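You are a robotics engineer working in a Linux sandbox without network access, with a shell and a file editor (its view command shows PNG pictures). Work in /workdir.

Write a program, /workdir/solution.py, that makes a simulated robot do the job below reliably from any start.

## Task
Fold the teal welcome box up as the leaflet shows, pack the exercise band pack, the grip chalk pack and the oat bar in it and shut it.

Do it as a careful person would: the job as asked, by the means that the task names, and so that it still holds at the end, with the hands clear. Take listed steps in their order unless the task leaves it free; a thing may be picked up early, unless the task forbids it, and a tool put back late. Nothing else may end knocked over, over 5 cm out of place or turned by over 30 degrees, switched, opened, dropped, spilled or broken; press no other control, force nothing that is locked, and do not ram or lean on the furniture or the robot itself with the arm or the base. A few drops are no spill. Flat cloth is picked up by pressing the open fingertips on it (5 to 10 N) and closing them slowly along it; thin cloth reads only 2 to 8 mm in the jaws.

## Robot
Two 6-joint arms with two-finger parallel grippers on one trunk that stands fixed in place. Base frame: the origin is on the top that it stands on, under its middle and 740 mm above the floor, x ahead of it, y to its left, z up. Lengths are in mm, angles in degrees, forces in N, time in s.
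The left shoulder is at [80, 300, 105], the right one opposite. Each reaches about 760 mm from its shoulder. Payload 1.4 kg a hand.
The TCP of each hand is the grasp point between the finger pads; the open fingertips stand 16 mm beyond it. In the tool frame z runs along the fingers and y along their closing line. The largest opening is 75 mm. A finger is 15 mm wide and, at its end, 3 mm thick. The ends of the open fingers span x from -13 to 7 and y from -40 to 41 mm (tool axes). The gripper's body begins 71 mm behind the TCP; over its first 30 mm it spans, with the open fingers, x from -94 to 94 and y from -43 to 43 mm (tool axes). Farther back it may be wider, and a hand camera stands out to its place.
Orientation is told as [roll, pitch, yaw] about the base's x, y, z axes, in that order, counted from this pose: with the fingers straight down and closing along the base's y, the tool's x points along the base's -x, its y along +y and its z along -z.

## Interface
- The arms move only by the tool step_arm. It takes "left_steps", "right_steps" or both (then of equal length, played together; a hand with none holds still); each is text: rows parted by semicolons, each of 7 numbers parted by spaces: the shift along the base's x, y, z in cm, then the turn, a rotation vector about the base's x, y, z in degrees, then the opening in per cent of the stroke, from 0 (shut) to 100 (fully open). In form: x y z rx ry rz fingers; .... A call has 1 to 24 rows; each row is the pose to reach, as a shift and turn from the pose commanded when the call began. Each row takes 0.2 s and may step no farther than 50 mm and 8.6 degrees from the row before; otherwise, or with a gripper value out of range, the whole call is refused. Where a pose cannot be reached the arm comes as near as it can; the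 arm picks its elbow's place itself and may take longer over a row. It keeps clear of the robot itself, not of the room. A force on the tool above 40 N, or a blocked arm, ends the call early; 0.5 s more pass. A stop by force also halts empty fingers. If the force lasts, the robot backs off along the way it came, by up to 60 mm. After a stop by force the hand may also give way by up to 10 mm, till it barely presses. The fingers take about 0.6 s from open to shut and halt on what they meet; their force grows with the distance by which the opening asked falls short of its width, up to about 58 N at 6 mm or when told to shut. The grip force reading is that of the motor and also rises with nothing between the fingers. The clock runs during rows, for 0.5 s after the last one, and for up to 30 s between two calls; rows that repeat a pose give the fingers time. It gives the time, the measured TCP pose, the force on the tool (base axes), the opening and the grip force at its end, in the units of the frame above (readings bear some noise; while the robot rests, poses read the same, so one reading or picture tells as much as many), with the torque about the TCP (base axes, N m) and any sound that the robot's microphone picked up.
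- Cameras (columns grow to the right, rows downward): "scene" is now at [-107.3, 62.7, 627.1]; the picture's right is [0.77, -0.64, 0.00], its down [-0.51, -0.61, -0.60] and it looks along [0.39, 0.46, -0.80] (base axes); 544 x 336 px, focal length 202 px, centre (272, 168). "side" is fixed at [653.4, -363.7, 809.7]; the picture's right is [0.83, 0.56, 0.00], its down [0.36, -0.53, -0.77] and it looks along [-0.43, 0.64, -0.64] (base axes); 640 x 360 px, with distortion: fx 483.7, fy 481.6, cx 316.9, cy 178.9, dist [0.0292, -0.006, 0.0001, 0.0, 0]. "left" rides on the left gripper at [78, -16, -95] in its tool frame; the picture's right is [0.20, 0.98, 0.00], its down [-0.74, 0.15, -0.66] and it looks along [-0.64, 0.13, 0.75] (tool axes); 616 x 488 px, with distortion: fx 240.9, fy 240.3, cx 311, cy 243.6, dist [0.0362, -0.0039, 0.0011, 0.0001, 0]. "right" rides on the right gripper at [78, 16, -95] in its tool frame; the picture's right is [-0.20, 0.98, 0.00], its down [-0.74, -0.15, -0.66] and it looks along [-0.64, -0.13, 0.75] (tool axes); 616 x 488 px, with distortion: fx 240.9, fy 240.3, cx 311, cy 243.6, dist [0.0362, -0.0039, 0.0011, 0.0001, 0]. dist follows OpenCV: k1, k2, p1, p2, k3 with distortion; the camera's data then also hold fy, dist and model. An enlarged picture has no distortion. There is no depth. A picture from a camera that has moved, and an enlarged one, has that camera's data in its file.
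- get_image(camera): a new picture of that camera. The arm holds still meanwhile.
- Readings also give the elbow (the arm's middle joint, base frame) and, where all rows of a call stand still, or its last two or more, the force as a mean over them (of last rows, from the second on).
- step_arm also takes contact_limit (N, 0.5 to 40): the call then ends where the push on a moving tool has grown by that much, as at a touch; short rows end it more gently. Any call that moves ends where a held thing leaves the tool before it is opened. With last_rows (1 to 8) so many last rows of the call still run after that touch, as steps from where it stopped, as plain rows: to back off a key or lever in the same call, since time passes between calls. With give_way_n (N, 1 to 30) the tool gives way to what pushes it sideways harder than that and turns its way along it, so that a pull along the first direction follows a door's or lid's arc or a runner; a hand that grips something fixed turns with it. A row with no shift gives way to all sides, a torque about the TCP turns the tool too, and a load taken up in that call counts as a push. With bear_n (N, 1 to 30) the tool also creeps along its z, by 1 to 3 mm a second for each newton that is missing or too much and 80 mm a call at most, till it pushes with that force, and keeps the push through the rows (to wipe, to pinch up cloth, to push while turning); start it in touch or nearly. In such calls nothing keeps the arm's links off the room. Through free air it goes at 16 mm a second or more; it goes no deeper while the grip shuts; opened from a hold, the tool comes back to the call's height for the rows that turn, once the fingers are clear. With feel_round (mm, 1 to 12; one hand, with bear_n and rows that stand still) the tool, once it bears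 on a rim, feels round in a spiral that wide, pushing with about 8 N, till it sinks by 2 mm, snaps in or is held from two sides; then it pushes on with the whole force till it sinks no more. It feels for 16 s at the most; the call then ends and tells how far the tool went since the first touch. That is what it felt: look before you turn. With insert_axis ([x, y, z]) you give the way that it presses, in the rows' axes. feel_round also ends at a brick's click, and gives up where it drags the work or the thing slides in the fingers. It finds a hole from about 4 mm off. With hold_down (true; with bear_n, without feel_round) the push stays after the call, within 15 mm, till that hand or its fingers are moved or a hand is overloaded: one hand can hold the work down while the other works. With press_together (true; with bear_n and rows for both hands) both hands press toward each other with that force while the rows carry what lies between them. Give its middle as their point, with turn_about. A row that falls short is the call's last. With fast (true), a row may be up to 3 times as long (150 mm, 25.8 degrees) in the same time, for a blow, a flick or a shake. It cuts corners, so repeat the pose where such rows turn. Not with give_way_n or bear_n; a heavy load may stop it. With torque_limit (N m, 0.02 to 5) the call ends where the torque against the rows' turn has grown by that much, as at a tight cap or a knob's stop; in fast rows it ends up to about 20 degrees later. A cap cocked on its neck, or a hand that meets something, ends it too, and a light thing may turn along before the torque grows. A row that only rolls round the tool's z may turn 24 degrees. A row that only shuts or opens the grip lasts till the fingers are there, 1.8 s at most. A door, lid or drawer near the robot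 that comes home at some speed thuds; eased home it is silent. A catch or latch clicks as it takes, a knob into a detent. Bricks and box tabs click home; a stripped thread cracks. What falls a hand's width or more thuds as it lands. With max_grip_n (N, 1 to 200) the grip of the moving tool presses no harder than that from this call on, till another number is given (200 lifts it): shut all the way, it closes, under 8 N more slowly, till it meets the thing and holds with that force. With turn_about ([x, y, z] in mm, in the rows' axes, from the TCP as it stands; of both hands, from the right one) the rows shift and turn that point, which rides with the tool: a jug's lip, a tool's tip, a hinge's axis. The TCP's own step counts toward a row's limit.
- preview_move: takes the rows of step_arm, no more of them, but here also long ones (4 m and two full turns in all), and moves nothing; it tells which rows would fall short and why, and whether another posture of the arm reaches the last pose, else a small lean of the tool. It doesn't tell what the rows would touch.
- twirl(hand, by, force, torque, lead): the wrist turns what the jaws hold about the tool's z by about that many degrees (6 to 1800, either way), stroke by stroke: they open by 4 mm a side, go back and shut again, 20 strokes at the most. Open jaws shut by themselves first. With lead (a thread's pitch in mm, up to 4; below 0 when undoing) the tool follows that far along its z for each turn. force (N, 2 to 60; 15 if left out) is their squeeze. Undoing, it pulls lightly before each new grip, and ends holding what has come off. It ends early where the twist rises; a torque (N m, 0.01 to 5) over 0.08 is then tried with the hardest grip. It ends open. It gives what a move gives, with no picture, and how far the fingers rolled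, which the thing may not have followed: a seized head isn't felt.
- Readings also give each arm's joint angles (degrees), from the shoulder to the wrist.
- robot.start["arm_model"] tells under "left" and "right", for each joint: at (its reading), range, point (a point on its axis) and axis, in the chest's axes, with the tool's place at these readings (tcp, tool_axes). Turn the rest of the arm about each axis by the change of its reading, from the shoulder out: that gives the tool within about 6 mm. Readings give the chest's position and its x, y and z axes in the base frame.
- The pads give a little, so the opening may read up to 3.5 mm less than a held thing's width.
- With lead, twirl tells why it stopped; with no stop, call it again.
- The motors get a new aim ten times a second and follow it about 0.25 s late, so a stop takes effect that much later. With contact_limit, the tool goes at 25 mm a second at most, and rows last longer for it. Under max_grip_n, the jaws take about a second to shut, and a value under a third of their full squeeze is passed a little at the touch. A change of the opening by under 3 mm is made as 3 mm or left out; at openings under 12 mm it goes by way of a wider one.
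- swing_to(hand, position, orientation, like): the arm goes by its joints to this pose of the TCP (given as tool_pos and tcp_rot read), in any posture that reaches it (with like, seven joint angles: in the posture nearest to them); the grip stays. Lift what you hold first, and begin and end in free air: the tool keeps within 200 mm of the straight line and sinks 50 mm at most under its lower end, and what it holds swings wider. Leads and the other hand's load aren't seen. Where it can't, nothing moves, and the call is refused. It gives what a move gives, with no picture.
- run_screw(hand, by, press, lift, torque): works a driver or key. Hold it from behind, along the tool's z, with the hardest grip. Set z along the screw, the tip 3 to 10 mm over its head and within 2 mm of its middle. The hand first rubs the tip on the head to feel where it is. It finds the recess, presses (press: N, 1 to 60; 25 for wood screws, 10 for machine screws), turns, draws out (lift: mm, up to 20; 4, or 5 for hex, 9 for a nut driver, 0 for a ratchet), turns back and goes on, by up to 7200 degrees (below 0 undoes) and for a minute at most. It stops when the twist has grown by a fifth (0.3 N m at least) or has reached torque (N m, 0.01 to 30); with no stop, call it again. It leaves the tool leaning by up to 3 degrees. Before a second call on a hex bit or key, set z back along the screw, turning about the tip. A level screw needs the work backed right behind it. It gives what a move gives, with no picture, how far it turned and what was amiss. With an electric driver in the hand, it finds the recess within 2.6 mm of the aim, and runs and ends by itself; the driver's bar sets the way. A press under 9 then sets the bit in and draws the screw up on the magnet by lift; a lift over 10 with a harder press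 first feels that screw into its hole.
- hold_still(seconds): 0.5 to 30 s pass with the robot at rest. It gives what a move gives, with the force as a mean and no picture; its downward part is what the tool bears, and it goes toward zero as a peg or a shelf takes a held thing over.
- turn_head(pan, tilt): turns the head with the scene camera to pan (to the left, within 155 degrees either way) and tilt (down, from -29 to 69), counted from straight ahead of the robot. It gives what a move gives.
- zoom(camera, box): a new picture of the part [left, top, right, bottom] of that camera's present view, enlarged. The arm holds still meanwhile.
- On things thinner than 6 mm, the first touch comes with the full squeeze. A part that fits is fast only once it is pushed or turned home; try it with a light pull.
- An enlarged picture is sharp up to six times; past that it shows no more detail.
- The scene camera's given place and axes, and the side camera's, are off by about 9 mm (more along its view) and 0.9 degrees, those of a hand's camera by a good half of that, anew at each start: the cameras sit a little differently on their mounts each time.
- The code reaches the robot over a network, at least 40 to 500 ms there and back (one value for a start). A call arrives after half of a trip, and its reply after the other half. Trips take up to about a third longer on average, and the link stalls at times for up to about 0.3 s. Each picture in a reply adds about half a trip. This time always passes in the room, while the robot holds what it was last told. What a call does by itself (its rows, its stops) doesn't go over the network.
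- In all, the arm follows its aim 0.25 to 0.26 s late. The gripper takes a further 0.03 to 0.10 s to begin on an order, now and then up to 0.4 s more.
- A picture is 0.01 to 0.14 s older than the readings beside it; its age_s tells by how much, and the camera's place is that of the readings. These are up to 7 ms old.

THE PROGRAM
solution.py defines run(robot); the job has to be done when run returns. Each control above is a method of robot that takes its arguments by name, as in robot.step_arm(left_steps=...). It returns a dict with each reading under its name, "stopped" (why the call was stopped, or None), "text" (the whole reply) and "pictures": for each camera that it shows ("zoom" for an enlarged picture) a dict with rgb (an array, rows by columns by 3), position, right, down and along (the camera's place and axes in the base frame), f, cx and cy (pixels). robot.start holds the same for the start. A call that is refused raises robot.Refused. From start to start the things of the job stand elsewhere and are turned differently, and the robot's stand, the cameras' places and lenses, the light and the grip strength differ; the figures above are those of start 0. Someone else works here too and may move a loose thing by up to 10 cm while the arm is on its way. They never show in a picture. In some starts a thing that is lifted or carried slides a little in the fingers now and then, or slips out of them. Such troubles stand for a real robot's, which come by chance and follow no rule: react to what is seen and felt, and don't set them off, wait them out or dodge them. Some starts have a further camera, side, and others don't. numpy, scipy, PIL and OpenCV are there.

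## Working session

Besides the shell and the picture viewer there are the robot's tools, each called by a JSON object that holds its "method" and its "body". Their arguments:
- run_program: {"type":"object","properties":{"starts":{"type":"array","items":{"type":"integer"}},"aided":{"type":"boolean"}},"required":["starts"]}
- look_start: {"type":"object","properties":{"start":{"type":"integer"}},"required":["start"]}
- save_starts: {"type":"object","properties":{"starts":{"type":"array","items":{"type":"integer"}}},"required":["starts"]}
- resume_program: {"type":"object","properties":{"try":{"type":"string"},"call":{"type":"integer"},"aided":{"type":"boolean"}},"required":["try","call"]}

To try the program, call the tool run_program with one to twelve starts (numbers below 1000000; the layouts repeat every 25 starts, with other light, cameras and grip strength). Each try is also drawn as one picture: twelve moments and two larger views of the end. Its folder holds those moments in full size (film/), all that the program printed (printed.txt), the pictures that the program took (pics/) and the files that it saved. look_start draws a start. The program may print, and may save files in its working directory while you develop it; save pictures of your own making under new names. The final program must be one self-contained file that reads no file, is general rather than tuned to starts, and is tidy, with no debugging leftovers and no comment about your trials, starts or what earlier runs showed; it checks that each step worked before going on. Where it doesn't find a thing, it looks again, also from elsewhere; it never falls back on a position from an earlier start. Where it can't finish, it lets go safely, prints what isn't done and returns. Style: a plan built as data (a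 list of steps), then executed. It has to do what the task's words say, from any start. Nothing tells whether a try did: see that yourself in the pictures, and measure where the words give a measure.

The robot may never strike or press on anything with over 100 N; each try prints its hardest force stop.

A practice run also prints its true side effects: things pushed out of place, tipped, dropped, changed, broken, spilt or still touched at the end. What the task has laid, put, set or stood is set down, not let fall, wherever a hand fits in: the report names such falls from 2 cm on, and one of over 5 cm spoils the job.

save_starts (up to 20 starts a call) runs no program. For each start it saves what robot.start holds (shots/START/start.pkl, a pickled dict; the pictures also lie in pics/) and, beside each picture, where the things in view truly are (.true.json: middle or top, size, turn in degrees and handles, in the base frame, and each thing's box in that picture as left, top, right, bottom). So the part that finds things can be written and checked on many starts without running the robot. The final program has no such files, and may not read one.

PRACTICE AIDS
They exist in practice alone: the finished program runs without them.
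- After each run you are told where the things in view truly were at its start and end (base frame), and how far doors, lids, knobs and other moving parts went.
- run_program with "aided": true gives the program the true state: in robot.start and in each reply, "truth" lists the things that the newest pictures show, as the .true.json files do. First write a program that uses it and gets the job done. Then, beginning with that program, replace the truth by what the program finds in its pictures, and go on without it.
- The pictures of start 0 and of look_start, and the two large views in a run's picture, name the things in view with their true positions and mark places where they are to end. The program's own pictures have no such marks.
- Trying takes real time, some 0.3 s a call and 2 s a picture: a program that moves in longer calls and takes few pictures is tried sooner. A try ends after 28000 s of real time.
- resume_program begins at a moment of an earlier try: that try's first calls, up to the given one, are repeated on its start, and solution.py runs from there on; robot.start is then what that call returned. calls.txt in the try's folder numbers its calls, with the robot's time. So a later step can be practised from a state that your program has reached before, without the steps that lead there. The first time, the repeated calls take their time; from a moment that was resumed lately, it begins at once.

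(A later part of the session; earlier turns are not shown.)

```bash
cd /workdir && cat src/g_pack.py src/h_lid.py
```

```text
# ------------------------------------------------------------------- packing

# Each pack's size, and the hue of its wrapper with the spread allowed.
PACKS = {"exercise band pack": (vec(95, 42, 17), 122, 32),
         "grip chalk pack": (vec(55, 40, 17), 220, 17),
         "oat bar": (vec(100, 32, 16), 21, 11)}
CORNERS = np.array([(x, y, z) for x in (-0.5, 0.5) for y in (-0.5, 0.5) for z in (0, 1)])
AROUND = np.array([(cosd(a), sind(a)) for a in range(0, 360, 10)])


def find_pack(cam, name, foot):
    """Fit a pack that stands at height foot to the patch of its colour. Returns (x, y, yaw) and the misfit in mm, or None."""
    size, hue, spread = PACKS[name]
    eye, level = cam["position"], foot + size[2]
    low = np.maximum(eye[:2] - 450, [-250, -400])
    X, Y = np.meshgrid(np.arange(low[0], eye[0] + 450), np.arange(low[1], eye[1] + 450), indexing="ij")
    view = np.nan_to_num(sample(cam["rgb"].astype(np.float32) / 255, project(cam, np.dstack([X, Y, X * 0 + level]))))
    h, s, v = cv2.split(cv2.cvtColor(cv2.GaussianBlur(view, (0, 0), 0.8), cv2.COLOR_RGB2HSV))
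    patches = []
    for least in (0.25, 0.35, 0.45, 0.55):
        mask = cv2.morphologyEx(((np.abs(wrap(h - hue)) < spread) & (s > least) & (v > 0.1)).astype(np.uint8), cv2.MORPH_OPEN, np.ones((2, 2)))
        labels = cv2.connectedComponents(cv2.dilate(mask, np.ones((21, 21))))[1] * mask
        areas = np.bincount(labels.ravel())
        patches += [np.argwhere(labels == k).astype(np.float32) for k in np.nonzero((areas > 300) & (areas < 12000))[0]]
    best = None
    for patch in patches:
        seen = ((cv2.convexHull(patch)[:, 0] + low - 0.5) @ AROUND.T).max(0)
        along = np.linalg.eigh(np.cov(patch.T))[1][:, 1]

        def miss(x):
            rays = (CORNERS * size) @ rot_z(x[2]).T + [x[0], x[1], foot] - eye
            return ((eye + rays * (level - eye[2]) / rays[:, 2:])[:, :2] @ AROUND.T).max(0) - seen - x[3]

        for yaw in heading(along) + vec(0, 60, 120):
            fit = least_squares(lambda x: np.r_[miss(x), 3 * x[3]], [*(patch.mean(0) + low), yaw, 0], loss="soft_l1", max_nfev=15)
            misfit = np.sqrt(np.mean(fit.fun ** 2))
            if best is None or misfit < best[1]:
                best = fit.x[:3], misfit
    return best


BOARD = 8
PACK_GRIP = 6
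STOW_GRIP = leaning(5, 0, 90)
LOOKOUTS = [(270, 75), (260, 105), (260, 45), (380, 90), (380, 60), (380, 115), (240, 10), (200, -25), (200, 70)]      # reach and heading


class Packer(Folder):
    """The left hand stacks the packs in the middle of the box."""

    load = None

    def over(self, spot, height, beyond=0):
        """Fingertips over a pack at (x, y, yaw), with the jaws across it and the camera toward the shoulder."""
        inward = heading(self.arms["left"].points[0][:2] - spot[:2])
        A = leaning(0, 0, inward + wrap(2 * (spot[2] - inward)) / 2)
        return vec(*spot[:2], height) - beyond * A[:, 0], A

    def spot_pack(self, name):
        """Find a pack with the hand camera, and end with the open hand above it."""
        for reach, angle in LOOKOUTS:
            with suppress(Trouble):
                self.go("left", *self.over(vec(*(self.arms["left"].points[0] + rot_z(angle) @ EX * reach)[:2], angle), 105), 100)
                found = find_pack(self.hand_view("left"), name, BOARD)
                for _ in range(4):
                    if found is None or found[1] > 15:
                        break
                    before = found[0]
                    self.go("left", *self.over(before, 90, 18), 100)
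                    found = find_pack(self.hand_view("left"), name, BOARD)
                    print('  pack',name,found)
                    if found and found[1] < 3 and np.linalg.norm(found[0][:2] - before[:2]) < 20:
                        return found[0]
        raise Trouble(f"the {name} is not to be seen")

    def holds(self):
        return self.load is not None and -7 < self.gap("left") - PACKS[self.load][0][1] < 4

    def grasp(self, name, p, A):
        """Shut the jaws gently on a pack, with the fingertips at p."""
        arm, self.load = self.arms["left"], name
        self.play(left=arm.line([(p, A), (p, A, min(100, (PACKS[name][0][1] + 12) / 0.75))]))
        self.play(left=[(arm.aim, 0, arm.push)], max_grip_n=PACK_GRIP)
        print('  shut',self.gap('left'),self.reply['left_finger_force'])

    def let_go(self):
        arm = self.arms["left"]
        self.play(left=[(arm.aim, (PACKS[self.load][0][1] + 5) / 0.75, arm.push)], max_grip_n=200)
        self.load = None

    def pick(self, name):
        """Take a pack up from where it lies outside the box. Returns how far its middle is from the fingers, toward the camera."""
        arm, size, spot = self.arms["left"], PACKS[name][0], self.spot_pack(name)

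        def spare(beyond):
            q = arm.reach(*self.over(spot, 10, beyond))[0]
            return min(self.clearance("left", q), self.box_room("left", q, 100), 8) - abs(beyond) / 100

        beyond = max(size[0] * vec(0, 0.1, 0.22, -0.1, -0.22), key=spare)
        (p, A), wide = self.over(spot, 0, beyond), min(100, (size[1] + 26) / 0.75)
        self.play(free=True, left=arm.line([(p + 40 * EZ, A, wide)]), max_grip_n=200)
        self.trim("left", within=2)
        self.play(left=arm.line([(p + 16 * EZ, A), (p, A, wide, -EZ)], 8))
        p[2] = arm.tip()[0][2]
        found = find_pack(self.hand_view("left"), name, min(p[2], BOARD))
        print('  touch',p,arm.tip()[0],beyond,found)
        along, across, _ = vec(*(found[0] - arm.tip()[0])[:2], 0) @ A if found else (99, 99, 0)
        if p[2] < BOARD + 8 and abs(along - beyond) < 12 and abs(across) < 12:
            self.grasp(name, p + 3 * EZ, A)
        self.play(left=arm.line([(p + 15 * EZ, A), (p + 36 * EZ, A)], 12))
        if not self.holds():
            raise Trouble(f"the {name} is not in the jaws")
        return along

    def bring_pack(self, name):
        """Carry the held pack low over the table, and then over the side wall."""
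        def toward(y, z):
            return lambda: self.play(left=arm.arc(arm.reach(*self.keyed(vec(-25, y, z), STOW_GRIP)[:2])[0]))

        self.use("left")
        arm = self.arms["left"]
        for leg in (toward(230, 42), self.observe, toward(175, 70),
                    lambda: self.move("left", *[(P, STOW_GRIP) for P in (vec(-15, 150, 80), vec(-12, 30, 80), vec(0, -4, 72))])):
            if not self.holds() or leg():
                raise Trouble(f"the {name} does not get to the box")

    def stow(self, floor, offset):
        """Set the held pack down in the middle of the box, at height floor."""
        A, P = STOW_GRIP, vec(3, max(-2 - offset, -10 - floor), floor)
        self.trim("left")
        look(self,'over',['left'])
        self.move("left", (P + 14 * EZ, A), (P + 5 * EZ, A), step=8)
        look(self,'down',['left'])
        P = self.felt("left")
        self.let_go()
        look(self,'open',['left'])
        self.move("left", (P + EZ - A[:, 2] * 20, A), (P - A[:, 2] * (78 - P[2]), A), step=12)
        self.move("left", (vec(-22, 30, 84), A), (vec(-15, 95, 90), A, 75), step=30)

    def see_packed(self, name, floor):
        """The middle of a pack in box axes if it is in the box, else None; and whether it lies flat and clear of the lid's flaps."""
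        self.use("left")
        self.go_to("left", vec(-15, 95, 90), STOW_GRIP, 75)
        found = find_pack(self.hand_view("left"), name, floor)
        if found is None or found[1] > 20:
            return None, False
        middle = rot_z(-self.box[2]) @ vec(*(found[0] - self.box)[:2], 0)
        corners = middle + (CORNERS * PACKS[name][0]) @ rot_z(found[0][2] - self.box[2]).T
        print('  packed',name,middle,found,items(self))
        return middle if (np.abs(middle) < (54, 88, 1)).all() else None, found[1] < 4 and (np.abs(corners) < (40, 64, 99)).all()

    def regrip(self, name, middle, floor):
        """Lift a pack that lies askew in the box. Returns how far its middle is from the fingers."""
        P = vec(np.clip(middle[0], -5, 5), np.clip(middle[1], -45, 45), floor + 5)
        self.move("left", (P * [1, 1, 0] + 80 * EZ, STOW_GRIP, 72), (P, STOW_GRIP), step=12)
        self.grasp(name, *self.keyed(P, STOW_GRIP)[:2])
        self.move("left", (P + 18 * EZ, STOW_GRIP), (vec(3, -2, floor + 23), STOW_GRIP), step=12)
        return middle[1] - P[1]

    def set_down(self):
        """Lower a pack that is still held on to what lies under it, clear of the side wall."""
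        self.use("left")
        arm, P = self.arms["left"], self.felt("left")
        if P[2] > 60 and abs(P[1]) < 160:
            self.move("left", (vec(-25, 190, P[2]), STOW_GRIP))
        p, R = arm.tip()
        self.play(left=arm.line([(p * [1, 1, 0] + 8 * EZ, R)], 8), contact_limit=6)
        self.let_go()


# ------------------------------------------------------------------- the lid

CORNER_Y = -20


def tuck_grip(lid, tuck, away=0):
    """Jaws astride the tuck, from its free edge and slanting in from the side."""
    R, t = panel_pose("tuck", {"back": 90, "lid": lid, "tuck": tuck})
    A = R @ rot(EY * 90) @ leaning(0, 32, 90)
    return R @ vec(240, 38, 1.5) + t - A[:, 2] * away, A


def wing_way(w):
    A = pointing(*between([(25, -99, 60, -81), (50, -97, 60, -83), (100, -81, 61, -99), (130, -72, 62, -108), (160, -66, 62, -114)], w))
    return touching("left wing", {"back": 90, "left wing": w}, (177, 115), A)


def jaw_axes(turn):
    """Axes of jaws that close across the lid's creases, with the line from the far to the near fingertip turned so far down."""
    return rot(-EY * turn) @ leaning(0, 30, 90)


def tuck_way(lid, tuck):
    """The near finger on the tuck, and the far one coming to lie behind the lid."""
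    along, turn, gap = between([(45, 42, 14, 60), (72, 41, 2, 60), (112, 38, -7.5, 52), (116, 38, -11.7, 43)], tuck)
    R, t = panel_pose("tuck", {"back": 90, "lid": lid, "tuck": tuck})
    turn += 0.72 * lid
    return R @ vec(216 + along, CORNER_Y, 0) + t + rot(-EY * turn) @ vec(gap / 2, 0, 3), jaw_axes(turn), R @ EZ, gap


def corner_way(lid, tuck=116):
    """The corner of lid and tuck in the jaws, which push it toward the lid's hinge and so keep the tuck bent."""
    P, A, _, gap = tuck_way(lid, tuck)
    inward = unit((on_panel("lid", {"back": 90}, 112.2, 0, 1.5) - P) * [1, 0, 1])
    return P + 2 * inward, A, np.cross(EY, inward), gap, 5.5 * inward


def lid_way(lid):
    """The far finger presses the lid shut, while the near one swings clear of the front wall."""
    turn, gap = between([(72, 40, 44), (73, 28, 48), (74, 14, 57), (76, 4, 62), (90, 4, 62)], lid)
    R, t = panel_pose("lid", {"back": 90, "lid": lid})
    return R @ vec(178, CORNER_Y, 0) + t - rot(-EY * turn) @ vec(gap / 2, 0, -3), jaw_axes(turn), R @ EZ, gap


class Closer(Packer):
    def hold_tuck(self, hand):
        """Pinch the tuck of the upright lid and press the box on the table."""
        self.use(hand)
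        lid, tuck = self.folds["lid"] + self.folds["back"] - 90, self.folds["tuck"]
        self.go_to(hand, *tuck_grip(lid, tuck, 50), 44)
        self.move(hand, tuck_grip(lid, tuck))
        self.trim(hand)
        self.move(hand, *[(*tuck_grip(lid, tuck), gap) for gap in (30, 15, 0, 0)])
        if not 1 < self.gap(hand) < 5:
            raise Trouble("the tuck is not in the jaws")
        self.move(hand, *[(*tuck_grip(0, 0), 0, -f * EZ) for f in (2, 4)])
        look(self,'tuck held',[hand],at=(30,0,90))

    def fold_wing(self, hand, until=166, seconds=15):
        """Push a wing round and hold it overbent."""
        self.use(hand)
        start = self.folds.get(hand + " wing", 0) - 24
        P, A, _ = wing_way(start)
        self.go_to(hand, P - A[:, 2] * 40, A, 0)
        self.move(hand, (P, A))
        self.sweep(hand, wing_way, np.linspace(start + 10, until, int((until - start) / 9)), 2, 5, 4)
        self.dwell(seconds)
        self.follow(hand, wing_way, range(until - 10, 59, -10))
        P, A, _ = wing_way(60)
        self.move(hand, (P - A[:, 2] * 50, A))
        self.folds[hand + " wing"] = 90

    def crease_tuck(self, hand, seconds=12):
        """Bend the pinched tuck over, so that it stays bent far enough to be pushed on."""
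        self.use(hand)
        for part in np.linspace(7, 84, 12).reshape(-1, 4):
            self.move(hand, *[(*tuck_grip(4 * ramp(a, 0, 20), a), 0, -4 * EZ) for a in part])
            look(self,'crease %d'%part[-1],[hand],at=(30,0,90))
        self.dwell(seconds)
        self.move(hand, *[(*tuck_grip(2, a), 0, -4 * EZ) for a in (75, 65, 55, 46)])
        self.folds.update(lid=0, tuck=48)
        self.release(hand, 40, 50)

    def shut(self, hand):
        """One hand pins the box by a side wall. The other bends the tuck in, takes the corner of lid and tuck
        between its jaws and leads the tuck down behind the front wall."""
        mate, lid, tuck = other(hand), self.folds["lid"] + self.folds["back"] - 90, self.folds["tuck"]

        def lid_at(a):
            return lid + between([(0, 0), (8, 6), (25, 9), (50, 11), (65, 14)], a - tuck)[0] * ramp(lid, 64, 44)

        self.pin(mate, vec(-22, 84, 62), pointing(-90, 40, 0), 22)
        look(self,'pinned',[mate])
        self.observe(at=(30, 0, 90))
        self.use(hand)
        P, A, n, gap = tuck_way(lid, tuck)
        self.go_to(hand, P - 25 * n, A, gap)
        self.trim(hand)
        self.move(hand, (P, A))
        look(self,'touch',[hand],at=(30,0,90))
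        self.folds.update(lid=45, tuck=60)
        self.sweep(hand, lambda a: tuck_way(lid_at(a), a), tuck + (112 - tuck) * vec(1, 2, 4, 6, 8, 10, 11.5, 13, 15) / 15, 2.5, 5.5)
        lid = lid_at(112)
        force = self.sweep(hand, lambda a: corner_way(a, min(116, 112 + 1.4 * (a - lid))),
                           [lid + 1, lid + 2, lid + 3, *np.linspace(lid + 3, 72, int((69 - lid) / 5.5) + 2)[1:]], 2, 7)
        if np.linalg.norm((corner_way(72)[0] - self.felt(hand)) * [1, 0, 1]) > 12:
            raise Trouble("the tuck does not go down behind the front wall")
        self.sweep(hand, lid_way, [72, 73, 74, 76, 82, 88, 92, 93], force + 1, 10, 4)
        if self.felt(hand)[2] < lid_way(86)[0][2]:
            self.dwell(10)
        self.unpin(hand)
        self.unpin(mate)
```

```bash
cd /workdir && cat src/i_job.py src/dev.py; cat tools/s.sh
```

```text
# ------------------------------------------------------------------ the plan

def either(*creases, angles):
    """Guesses in which each crease takes each of the angles."""
    return [dict(zip(creases, values)) for values in product(angles, repeat=len(creases))]


def side_guesses(hand):
    """The states of a side: rolled home, sprung open, half rolled, raised and flat."""
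    return [{hand + " wall": wall, hand + " top": top, hand + " inner": inner}
            for wall, top, inner in ((90, 85, 95), (52, 51, 60), (50, 45, 35), (50, 40, 15), (48, 0, 0), (25, 0, 0), (0, 0, 0))]


LID_GUESSES = [{"lid": lid, "tuck": tuck} for lid, tuck in ((90, 90), (78, 98), (50, 75), (48, 55), (30, 68), (10, 65), (2, 48))]


class Job(Closer):
    """The steps. Each one looks whether it has worked, and can be begun again from where it failed."""

    again = False

    def attempt(self, what, action, *args):
        for k in range(ATTEMPTS):
            self.again = k > 0
            try:
                action(self, *args)
                return True
            except (Trouble, self.robot.Refused) as trouble:
                print(f"Trouble as I {what}: {trouble}")
                failed(self)
                self.back_off()
        return False

    def back_off(self):
        """Let go of everything, the hand that presses least first, and park both hands."""
        for hand in sorted(HANDS, key=lambda h: np.linalg.norm(self.arms[h].push)):
            arm = self.arms[hand]
            with suppress(Trouble, self.robot.Refused):
                if hand == "left" and self.holds():
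                    self.set_down()
                if self.box_room(hand, arm.q, arm.grip) < 40:
                    self.release(hand, max(36, self.gap(hand)) if self.gap(hand) > 1 else 0, 65)
            with suppress(Trouble, self.robot.Refused):
                self.park(hand)
        self.load = None

    def require(self, least, *creases):
        for name in creases:
            if self.folds.get(name, 0) < least:
                raise Trouble(f"the {name} is not folded far enough")

    def clear_view(self):
        self.play(free=True, left=self.arms["left"].line([(vec(240, 420, 110), rot_z(30) @ DOWN)]),
                  right=self.arms["right"].line([(vec(250, -330, 85), rot_z(60) @ DOWN)]))

    def measure(self, hand):
        self.views = [view for view in self.views if view[0] != hand]
        self.lay_out(70, (15, 30, 10))
        self.survey(hand)
        self.park(hand)
        self.find_blank()
        print(hand, len(self.views), 'moved', self.places[-1] - self.places[-2], 'cost %.0f' % self.adjust().cost, self.arms[hand].err, self.robot.angles())
        if (np.abs(self.places[-1] - self.places[-2]) > (1.5, 1.5, 0.4)).any():
            raise Trouble("the flat box moved while it was measured")

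    def see_walls(self):
        self.observe({"front": 10, "back": 10, "lid": 8, "tuck": 5}, either("front", "back", angles=(75, 40, 0)))

    def stand_walls(self):
        self.leeway = 25
        if self.folds:
            self.see_walls()
        if max(self.folds.values(), default=0) < 20:
            self.lay_out(40, (5, 14, 5))
        self.pin("right", vec(5, -10, 3), mirrored(pointing(180, 45, 180), -1), 20)
        if self.folds.get("front", 0) < 40:
            self.lift_front()
            self.observe({"front": 10}, either("front", angles=(60, 30, 0)))
            self.require(40, "front")
        self.bend_wall("front", "left")
        P, A = self.felt("left"), self.wall_way("front", 135)[1]
        self.move("left", (P, A, 0, vec(4, 0, -6)))
        self.unpin("right")
        self.move("left", (P, A, 0, vec(4, 0, -11)))
        if self.folds.get("back", 0) < 40:
            self.lift_lid()
            self.observe({"back": 10, "lid": 5, "tuck": 3}, either("back", angles=(60, 30, 0)))
            self.require(40, "back")
        self.bend_wall("back", "right")
        self.dwell(25)
        self.let_up(left="front", right="back")
        self.park(*HANDS)
        self.see_walls()
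        self.require(66, "front", "back")

    def bring_box(self, inside):
        """Bring the box before the robot with its front wall toward it, and its middle so far inside the table's edge."""
        goal = vec(self.edge - inside, 0, 0)
        for _ in range(5):
            self.observe({"front": 5, "back": 5, "lid": 3, "tuck": 3}, place=(15, 15, 6))
            if (np.abs(wrap(self.box - goal)) < [10, 20, 7]).all():
                return
            self.carry(goal)
        raise Trouble("the box does not come into place")

    def see_ears(self, hand):
        ears = [f"{hand} {wall} ear" for wall in ("back", "front")]
        self.observe({"front": 4, "back": 4, **dict.fromkeys(ears, 12)}, either(*ears, angles=(90, 60, 30, 0)))
        return ears

    def fold_ears(self, hand):
        if self.again:
            self.see_ears(hand)
        self.bring_box(67)
        self.pin(other(hand), vec(0, 30, 3), pointing(-90, 28, -90), 18)
        for wall in ("back", "front"):
            if self.folds.get(f"{hand} {wall} ear", 0) < 78:
                self.observe({"front": 4, "back": 4})
                self.fold_ear(wall, hand)
        self.park(hand)
        self.unpin(other(hand))
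        self.park(other(hand))
        self.require(78, *self.see_ears(hand))

    def see_side(self, hand):
        self.observe({"front": 4, "back": 4, "lid": 3, hand + " wall": 6, hand + " top": 8, hand + " inner": 8}, side_guesses(hand))

    def roll_over(self, hand):
        """Roll a side over its ears, while the other hand holds the box and stands a leaning wall upright."""
        mate = other(hand)
        leans, curl = self.folds.get(mate + " wall", 0) < 80, sum(self.folds.get(f"{hand} {part}", 0) for part in ("top", "inner"))
        if leans and curl > 35:
            self.hold_back(mate)
        else:
            self.hold_front(mate)
            self.set_front(mate, 0, 6)
        self.observe({"front": 3, "back": 3})
        if curl > 35:
            self.regain_side(hand, curl, max(92, curl + 12))
            return self.roll_home(hand, max(92, curl + 12))
        self.raise_side(hand)
        self.roll_half(hand)
        if not leans:
            return self.roll_home(hand)
        self.ease_side(hand)
        self.release(mate)
        self.folds.update({"front": 83, hand + " wall": 80, hand + " top": 66, hand + " inner": 22})
        self.observe({"front": 4, "back": 4, "lid": 3})
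        self.hold_back(mate)
        return self.roll_home(hand, wall=74)

    def close_side(self, hand):
        if self.again:
            self.see_side(hand)
        if self.folds.get(hand + " wall", 0) < 80:
            self.heard = ""
            self.bring_box(67)
            self.roll_over(hand)
            self.seat_side(hand)
            self.release(other(hand), 46, 70)
        elif not self.clicked():
            self.seat_side(hand)
        self.park(*HANDS)
        self.see_side(hand)
        self.require(80, hand + " wall")
        self.press_side(hand)
        self.park(hand)
        if not self.clicked():
            raise Trouble("the side wall's tabs did not click home")

    def put_in(self, name):
        floor = 3 + sum(PACKS[n][0][2] for n in list(PACKS)[:list(PACKS).index(name)])
        self.observe()
        middle, good = self.see_packed(name, floor) if self.again else (None, False)
        if good:
            return
        if middle is None:
            offset = self.pick(name)
            print(items(self))
            self.bring_pack(name)
        else:
            offset = self.regrip(name, middle, floor)
        self.stow(floor, offset)
        if not self.see_packed(name, floor)[1]:
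            raise Trouble(f"the {name} does not lie flat in the box")

    def see_flaps(self, *creases):
        self.observe({"lid": 4, "tuck": 4, **dict.fromkeys(creases, 12)}, either(*creases, angles=(95, 50, 0)), at=(30, 0, 90))

    def fold_lid_wing(self, hand):
        if self.again:
            self.see_flaps(hand + " wing")
        self.park(*HANDS)
        self.bring_box(90)
        self.hold_tuck(other(hand))
        self.observe(at=(30, 0, 90))
        self.fold_wing(hand)
        self.park(hand)
        self.release(other(hand), 44, 50)
        self.park(other(hand))
        self.see_flaps(hand + " wing")
        self.require(88, hand + " wing")

    def fold_tuck(self):
        if self.again:
            self.see_flaps("tuck")
        self.hold_tuck("left")
        self.crease_tuck("left")
        self.park("left")
        self.observe({"lid": 4, "tuck": 12}, either("tuck", angles=(48, 25, 0)), at=(30, 0, 90))
        self.require(38, "tuck")

    def see_lid(self):
        """Look at the lid from the side, where any gap shows."""
        self.use("left")
        self.go_to("left", vec(-20, 200, 45), leaning(0, 0, 90), 75)
        if not self.match(self.hand_view("left"), self.box, {"box": (8, 8, 3), "lid": 8, "tuck": 8}, LID_GUESSES):
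            self.observe({"lid": 8, "tuck": 8}, LID_GUESSES, at=(0, 0, 60))
            raise Trouble("the lid is not to be seen from the side")
        self.park("left")

    def shut_lid(self):
        if self.again:
            self.see_lid()
        if self.folds["lid"] < 70:
            self.shut("left")
        elif self.folds["lid"] < 87:
            self.pin("left", vec(-30, 20, 61), leaning(10, 25, 90), 8)
            self.dwell(15)
            self.unpin("left")
        self.park("right")
        self.see_lid()
        self.require(87, "lid")
        self.require(80, "tuck")


ATTEMPTS = 5
PLAN = [("clear the view", Job.clear_view),
        *[(f"measure the {h} arm on the flat box", Job.measure, h) for h in HANDS],
        ("stand the front and back walls up", Job.stand_walls),
        *[(f"fold the {h} ears in", Job.fold_ears, h) for h in HANDS],
        *[(f"roll the {h} wall over", Job.close_side, h) for h in HANDS],
        ("draw the box nearer", Job.bring_box, 90),
        *[(f"pack the {name}", Job.put_in, name) for name in PACKS],
        *[(f"fold the {h} wing in", Job.fold_lid_wing, h) for h in HANDS],
        ("fold the tuck in", Job.fold_tuck),
        ("shut the lid", Job.shut_lid)]

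import pickle, os
np.set_printoptions(suppress=True, precision=1, linewidth=200)
class Spy:
    late=False; verbose=False
    def __init__(s,robot): s._r=robot; s.start=robot.start; s.Refused=robot.Refused; s.n=0; s.T={}; s.fresh=set(); s._up(robot.start)
    def _up(s,r):
        if r.get('truth'): s.fresh=set()
        for t in r.get('truth',[]):
            k=t['name'].replace('teal welcome box','').strip() or 'box'; s.T[k]=t; s.fresh.add(k)
        if r.get('stopped'): print('STOP call',s.n,r['stopped'][:90])
        for l in r.get('text','').split('\n'):
            if any(w in l.lower() for w in ('click','thud','sound','heard','crack')): print('  SOUND',s.n,l[-160:]); continue
            if ':' not in l or not any(l.startswith(x) for x in ('clock','left_','right_','chest','head','left joints','right joints')):
                if l and l!='taken' and 'stops so far' not in l and 'stopped in row' not in l and 'times;' not in l and 'enlarged' not in l: print('  TEXT',s.n,l[:200])
        return r
    def __getattr__(s,name):
        def f(**kw):
            s.n+=1; return s._up(getattr(s._r,name)(**kw))
        return f
    def angles(s,skip=()):
        b=s.T.get('box')
        if not b: return ''
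        return 'box %d,%d,%d y%d t%s '%(*b['centre'],wrap(b['yaw']+90),b.get('tilt'))+' '.join('%s=%.0f'%(''.join(w[0] for w in n.split())+('' if n in s.fresh else '?'),t['now']) for n,t in sorted(s.T.items()) if 'now' in t and abs(t['now'])>1.5 and not (s.late and not any(w in n for w in ('lid','tuck'))))
def show(b,tag,hands=HANDS):
    for h in hands:
        a=b.arms[h]; p,R=a.pose(); p1,R1=a.pose(a.aim); t=p+R[:,2]*TIP
        print(tag,h[0],'#%d'%b.robot.n,'tip',t,'off',t-p1-R1[:,2]*TIP,'dq',a.q-a.aim,'F',np.array(b.reply[h+'_ft_force']),'gap',b.gap(h))
def save(b,name):
    r=b.robot; b.robot=None; rep=b.reply; b.reply={k:v for k,v in rep.items() if k!='pictures'}
    pickle.dump((b.__dict__|{'arms':{h:a.__dict__ for h,a in b.arms.items()}},r.n,r.T),open(name+'.pkl','wb')); b.robot=r; print('CHECKPOINT',name,'call',r.n)
def restore(cls,robot,path):
    d,n,T=pickle.load(open(path,'rb')); b=cls.__new__(cls); b.folds={}; b.edge=338; b.leeway=25; b.__dict__.update(d); arms={}
    for h,x in d['arms'].items(): arms[h]=Arm.__new__(Arm); arms[h].push=np.zeros(3); arms[h].__dict__.update(x); arms[h].err=arms[h].err[:18]
    b.arms=arms; b.robot=Spy(robot); b.robot.n=n; b.robot.T=T|b.robot.T; return b


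def preview(b,h,poses):
    a=b.arms[h]; p0,R0=a.chain(a.told)[:2]
    t='; '.join(' '.join('%.3f'%v for v in (*(p-p0)/10,*rotvec(R@R0.T),a.grip)) for p,R in poses)
    b.robot.n+=1; return b.robot._r.preview_move(**{h+'_steps':t})['text']

def tipbox(b,h):
    p,R=b.arms[h].pose(); return rot_z(-b.box[2])@(p+R[:,2]*TIP-[*b.box[:2],0])
def look(b,tag,hands=(),at=(0,0,20),half=260):
    if Spy.verbose: b.close_up(b.to_base(*at),half)
    print('   ',tag,'#%d'%b.robot.n,*['%s%s F%s g%.1f'%(h[0],b.felt(h),rot_z(-b.box[2])@np.array(b.reply[h+'_ft_force'])*[1,b.side,1],b.gap(h)) for h in hands],b.robot.angles() if Spy.verbose else '')

def seen(b,cam,box0,spread,guesses,balls,fits,scores):
    box,folds,agree,due=fits[np.argmax(scores)]; T={n:t for n,t in b.robot.T.items()}
    pickle.dump((cam,box0,b.folds,spread,guesses,balls,T,b.robot.fresh),open('obs%03d.pkl'%b.robot.n,'wb'))
    print('  seen #%d' % b.robot.n, box, '%d/%d'%(agree,due), ' '.join('%s=%.0f' % (''.join(w[0] for w in n.split()), folds[n]) for n in list(spread)[1:]), [int(s) for s in scores] if len(fits)>1 else '', '|', b.robot.angles())
def items(b): return ' '.join('%s%s %s y%d t%d'%(n[:5],'' if n in b.robot.fresh else '?',np.array(t['centre']),t['yaw'],t['tilt']) for n,t in b.robot.T.items() if n in PACKS)
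def failed(b):
    import traceback
    print('   TB',' < '.join('%s:%d'%(f.name,f.lineno) for f in traceback.extract_tb(__import__('sys').exc_info()[2])[::-1])); b.close_up(b.to_base(0,0,30) if b.box is not None else vec(200,200,0),250); print('   ',b.robot.angles(),items(b)); LOG.append('retry#%d %s'%(b.robot.n,__import__('sys').exc_info()[1]))
LOG=[]
def devrun(robot,first=0,last=99,path=None,verbose=(),prep=None):
    import traceback,time
    b=restore(Job,robot,'/workdir/runs/'+path) if path else Job(Spy(robot))
    if prep: prep(b)
    for k,step in list(enumerate(PLAN))[first:last+1]:
        Spy.verbose=k in verbose; print('STEP',k,step[0],'t=%d'%b.reply['clock'],'cpu=%d'%time.process_time())
        try: ok=b.attempt(*step)
        except Exception as e: print(traceback.format_exc()[-900:]); LOG.append('CRASH %r'%e); ok=False
        if not ok: LOG.append('FAILED %d %s'%(k,step[0])); save(b,'fail'); b.close_up(b.to_base(0,0,30),250); break
        save(b,'s%d'%k)
    print(' '*3000); print(' | '.join(LOG)); print(b.robot.angles(),items(b))
def here():
    run, start = os.path.basename(os.getcwd()).split('_start'); return int(run), int(start.split('_')[0])
#!/bin/bash
# s.sh run starts steps regex dropregex
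python3 /workdir/tools/step.py "$1" "$2" "$3" "${4:-.}" 400 | sed -E "s/(${5:-lbe|lfe|rbe|rfe})\??=[0-9-]+( |$)//g; s/ t0//" | cut -c1-${6:-190}
```

```bash
cd /workdir && ls runs/067_start13/pics | tail -8; tail -30 runs/067_start13/printed.txt | cut -c1-220; cat tools/pick.py; cat tools/off.py
```

```text
617_zoom.json
617_zoom.png
619_zoom.json
619_zoom.png
626_left.json
626_left.png
627_zoom.json
627_zoom.png
    touch #546 l[ 53.1 -19.4 205.1] F[ 3.  -2.2  2.1] g60.2 box 254,-10,2 y0 t0 bw=90 fw=90 lbe?=90 lfe?=90 liw?=91 llw=103 low?=90 lwt?=88 l=2 rbe=90 rfe=90 riw=90 rlw=101 row=90 rwt=89 tf=46
    sweep 62 f2.5 s1.00 lag-7.8/0.0 #548 l[ 24.  -14.7 179.9] F[-0.2 -0.3  2.3] g59.8 box 254,-10,2 y0 t0 bw=91 fw=90 lbe?=90 lfe?=90 liw?=91 llw=103 low?=90 lwt?=88 l=11 rbe=90 rfe=90 riw=90 rlw=101 row=90 rwt=89 tf=64
    sweep 89 f1.5 s1.00 lag0.9/0.0 #550 l[ 20.9 -14.6 162.1] F[-0.7  1.4  5.2] g56.0 box 254,-10,2 y0 t0 bw=91 fw=90 lbe?=90 lfe?=90 liw?=91 llw=103 low?=90 lwt?=88 l=11 rbe=90 rfe=90 riw=90 rlw=101 row=90 rwt=89 tf=85
    sweep 112 f1.6 s1.00 lag2.4/0.0 #552 l[ 24.4 -14.1 147.7] F[-1.   2.1  4.7] g53.2 box 254,-10,2 y0 t0 bw=91 fw=90 lbe?=90 lfe?=90 liw?=91 llw=103 low?=90 lwt?=88 l=11 rbe=90 rfe=90 riw=90 rlw=101 row=90 rwt=89 tf=108
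    sweep 112 f2.2 s1.00 lag0.5/0.0 #554 l[ 25.4 -14.2 146.1] F[0.  1.9 5.4] g53.2 box 254,-10,2 y0 t0 bw=91 fw=90 lbe?=90 lfe?=90 liw?=91 llw=103 low?=90 lwt?=88 l=11 rbe=90 rfe=90 riw=90 rlw=101 row=90 rwt=89 tf=111
    sweep 17 f2.0 s1.00 lag-4.5/0.2 #556 l[ 12.3 -14.8 133.2] F[-1.3  1.4  8.4] g43.4 box 254,-10,2 y0 t0 bw=91 fw=90 lbe?=90 lfe?=90 liw?=91 llw=103 low?=90 lwt?=88 l=13 rbe=91 rfe=90 riw=90 rlw=101 row=90 rwt=89 tf=116
    sweep 33 f1.5 s1.00 lag-0.5/1.8 #558 l[ -4.3 -13.3 120.8] F[-2.2 -0.5  8.3] g43.4 box 254,-10,2 y0 t0 bw?=91 fw=90 lbe?=90 lfe?=90 liw?=91 llw=103 low?=90 lwt=88 l=28 rbe=91 rfe=90 riw=90 rlw=101 row=90 rwt=89 tf=116
    sweep 50 f1.4 s1.06 lag1.8/1.9 #560 l[-17.  -13.  102.6] F[-4.6 -0.   6.2] g43.8 box 254,-10,2 y0 t0 bw?=91 fw=90 lbe?=90 lfe?=90 liw?=91 llw=103 low?=90 lwt=88 l=46 rbe=91 rfe=90 riw=90 rlw=101 row=90 rwt=89 tf=116
    sweep 66 f1.6 s1.12 lag2.6/-1.1 #562 l[-21.8 -12.8  79.9] F[-7.   2.3  6.5] g43.8 box 254,-10,2 y0 t0 bw?=91 fw=90 lbe?=90 lfe?=90 liw?=91 llw=103 low?=90 lwt=88 l=65 rbe=91 rfe=90 riw=90 rlw=101 row=90 rwt=89 tf=116
    sweep 72 f2.0 s1.09 lag-0.2/-1.9 #564 l[-22.6 -12.9  69.4] F[-6.8  1.9  6.4] g43.8 box 254,-10,2 y0 t0 bw?=91 fw=90 lbe?=90 lfe?=90 liw?=91 llw=103 low?=90 lwt=88 l=74 rbe=91 rfe=90 riw=90 rlw=101 row=90 rwt=89 tf=11
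    sweep 76 f3.0 s1.00 lag5.4/0.0 #566 l[-31.1 -18.7  81.1] F[0.2 2.  0.5] g62.3 box 254,-10,2 y0 t0 bw=90 fw=89 lbe?=90 lfe?=90 liw?=91 llw=103 low?=90 lwt?=88 l=68 rbe=91 rfe=91 riw=90 rlw=101 row=90 rwt=89 tf=102
    sweep 93 f3.8 s1.00 lag-1.3/0.0 #568 l[-38.  -17.8  57.6] F[1.  0.2 4.6] g62.3 box 254,-10,2 y0 t0 bw=91 fw=89 lbe?=90 lfe?=90 liw?=91 llw=103 low?=90 lwt?=88 l=91 rbe=91 rfe=91 riw=90 rlw=101 row=90 rwt=89 tf=88
ts = [fit_box(cam, box, {**self.folds, **guess}, spread, balls, SPANS[2:]) for guess in guesses]
            ~~~~~~~^^^^^^^^^^^^^^^^^^^^^^^^^^^^^^^^^^^^^^^^^^^^^^^^^^^^^^^^^^^^^
  File "solution.py", line 626, in fit_box
    ok, found, n = find_edges(maps, view, *rim_points(bent, seen), span)
                   ~~~~~~~~~~^^^^^^^^^^^^^^^^^^^^^^^^^^^^^^^^^^^^^^^^^^^
  File "solution.py", line 571, in find_edges
    T, C, L = sample(teal, grid), sample(card, grid) > 0.5, sample(light, grid)
              ~~~~~~^^^^^^^^^^^^
  File "solution.py", line 100, in sample
    return cv2.remap(img, uv[..., 0], uv[..., 1], cv2.INTER_LINEAR, borderValue=(np.nan,) * 3)
           ~~~~~~~~~^^^^^^^^^^^^^^^^^^^^^^^^^^^^^^^^^^^^^^^^^^^^^^^^^^^^^^^^^^^^^^^^^^^^^^^^^^
cv2.error: OpenCV(4.12.0) /io/opencv/modules/imgproc/src/imgwarp.cpp:1703: error: (-215:Assertion failed) !_map1.empty() in function 'remap'


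CHECKPOINT fail call 574
                                                                                                                                                                                                                            
CRASH error("OpenCV(4.12.0) /io/opencv/modules/imgproc/src/imgwarp.cpp:1703: error: (-215:Assertion failed) !_map1.empty() in function 'remap'\n") | FAILED 15 shut the lid
box 254,-9,2 y0 t0 bw=91 fw=89 lbe=90 lfe=90 liw=91 llw=103 low=90 lwt=88 l=92 rbe?=90 rfe?=90 riw?=90 rlw?=101 row?=90 rwt=89 tf=88 exerc [256.   0.  12.] y-90 t0 grip  [257.  -9.  29.] y-90 t0 oat b [256.  -2.  45.] y-
import sys,glob
from PIL import Image, ImageDraw
# pick.py cols width run_start:nums ...
cols,W=int(sys.argv[1]),int(sys.argv[2]); fs=[]
for a in sys.argv[3:]:
    r,ns=a.split(':'); r=r.replace('_','_start')
    for n in ns.split(','): fs+=[(a.split(':')[0]+' '+n,f) for f in sorted(glob.glob(f'/workdir/runs/{r}/pics/{int(n):03d}_*.png'))]
ims=[Image.open(f).convert('RGB') for _,f in fs]; ims=[i.resize((W,int(i.height*W/i.width)),Image.LANCZOS) for i in ims]
rows=[ims[i:i+cols] for i in range(0,len(ims),cols)]
im=Image.new('RGB',(W*min(cols,len(ims)),sum(max(i.height for i in r) for r in rows))); y=k=0
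for r in rows:
    for j,i in enumerate(r): ImageDraw.Draw(i).text((3,3),fs[k][0],fill=(255,255,0)); k+=1; im.paste(i,(j*W,y))
    y+=max(i.height for i in r)
im.save('/workdir/tmp/m.png'); print(len(fs),im.size)
import pickle,sys,glob
src=''.join(open(f).read() for f in sorted(glob.glob('/workdir/src/[a-z]_*.py'))+['/workdir/src/dev.py'])
exec(src)
class Fake: pass
def fake(n=0):
    r=Fake(); r.start=pickle.load(open(f'/workdir/shots/{n}/start.pkl','rb')); b=Hands(r); b.box=vec(236,0,0); return b
def F(**k):
    d={}
    for n,v in k.items():
        n=n.replace('_',' ')
        if n in PANELS: d[n]=v
        else: d['left '+n]=d['right '+n]=v
    return d
def saved(path,cls=None):
    r=Fake(); r.start={}; r.Refused=Exception; return restore(cls or Hands,r,'/workdir/runs/'+path)
import json
from PIL import Image
def loadpic(b,png):
    c=json.load(open(png[:-4]+'.json')); c={k:(np.array(v) if isinstance(v,list) else v) for k,v in c.items()}; c['rgb']=np.array(Image.open(png).convert('RGB'))
    return placed(c,*b.head_camera(c))
def overlay(cam,box,folds,balls=np.zeros((0,4)),s=2):
    im=cv2.resize(cam['rgb'],None,fx=s,fy=s,interpolation=cv2.INTER_CUBIC); v=in_box(cam,box)
    for u in project(v,rim_points(folds,seen_rims(v,folds,balls))[0]): cv2.circle(im,tuple(np.round(u*s-.5).astype(int)),1,(255,0,0),-1)
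    return im
def tipfor(name,folds,point,lean):
    R,t=panel_pose(name,folds); n=R@EZ; A=pointing(*lean)
    return R@vec(*point,0)+t-n*(6.5*abs(n@A[:,0])+3*abs(n@A[:,1]))
def rooms(b,hand,q,grip,folds,skip=18):
    p,R=b.arms[hand].tip(q); H=hand_points(hand,grip*.75); H=H[H[:,2]<-skip]; W=H@R.T+p
    EDGE=338; on=np.where(W[:,0]<EDGE+3,W[:,2],np.hypot(W[:,0]-EDGE,np.maximum(W[:,2],0))).min()
    P=(W-[*b.box[:2],0])@rot_z(b.box[2]); best=(1e9,'',0)
    for name in PANELS:
        R,t=panel_pose(name,folds); Q=(P-t)@R; u,v=np.clip(Q[:,:2]*2+600.5,0,1199).astype(int).T
        d=np.hypot(OUTSIDE[name][v,u]+np.maximum(np.abs(Q[:,:2]).max(1)-300,0),Q[:,2]-1.5)-1.5; i=d.argmin()
        if d[i]<best[0]: best=(d[i],name,H[i])
    own,limbs=b.arms[hand].spheres(q); d=card_room((np.vstack([own[-2:],limbs[-4:]])[:,:3]-[*b.box[:2],0])@rot_z(b.box[2]),folds)-36
    if d<best[0]: best=(d,'ARM',(0,0,0))
    return best,on
def span(b,hand,key,foldlist,cont=False,skip=18):
    p,R,g,_=b.keyed(*key); a=b.arms[hand]; q,m=a.solve(p,R) if cont else a.reach(p,R); a.aim=q
    rs=[rooms(b,hand,q,g or 0,f,skip) for f in foldlist]
    print(hand[0],np.round(key[0]).astype(int),'q',np.round(q).astype(int),'MISS%.0f'%m if m>1 else '','clr%.0f'%b.clearance(hand,q),'T%.0f'%rs[0][1],
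      ' '.join('%.0f%s'%(r[0][0],'(%s@%d,%d,%d)'%(''.join(w[:2] for w in r[0][1].split()),*r[0][2]) if r[0][0]<8 else '') for r in rs))
```

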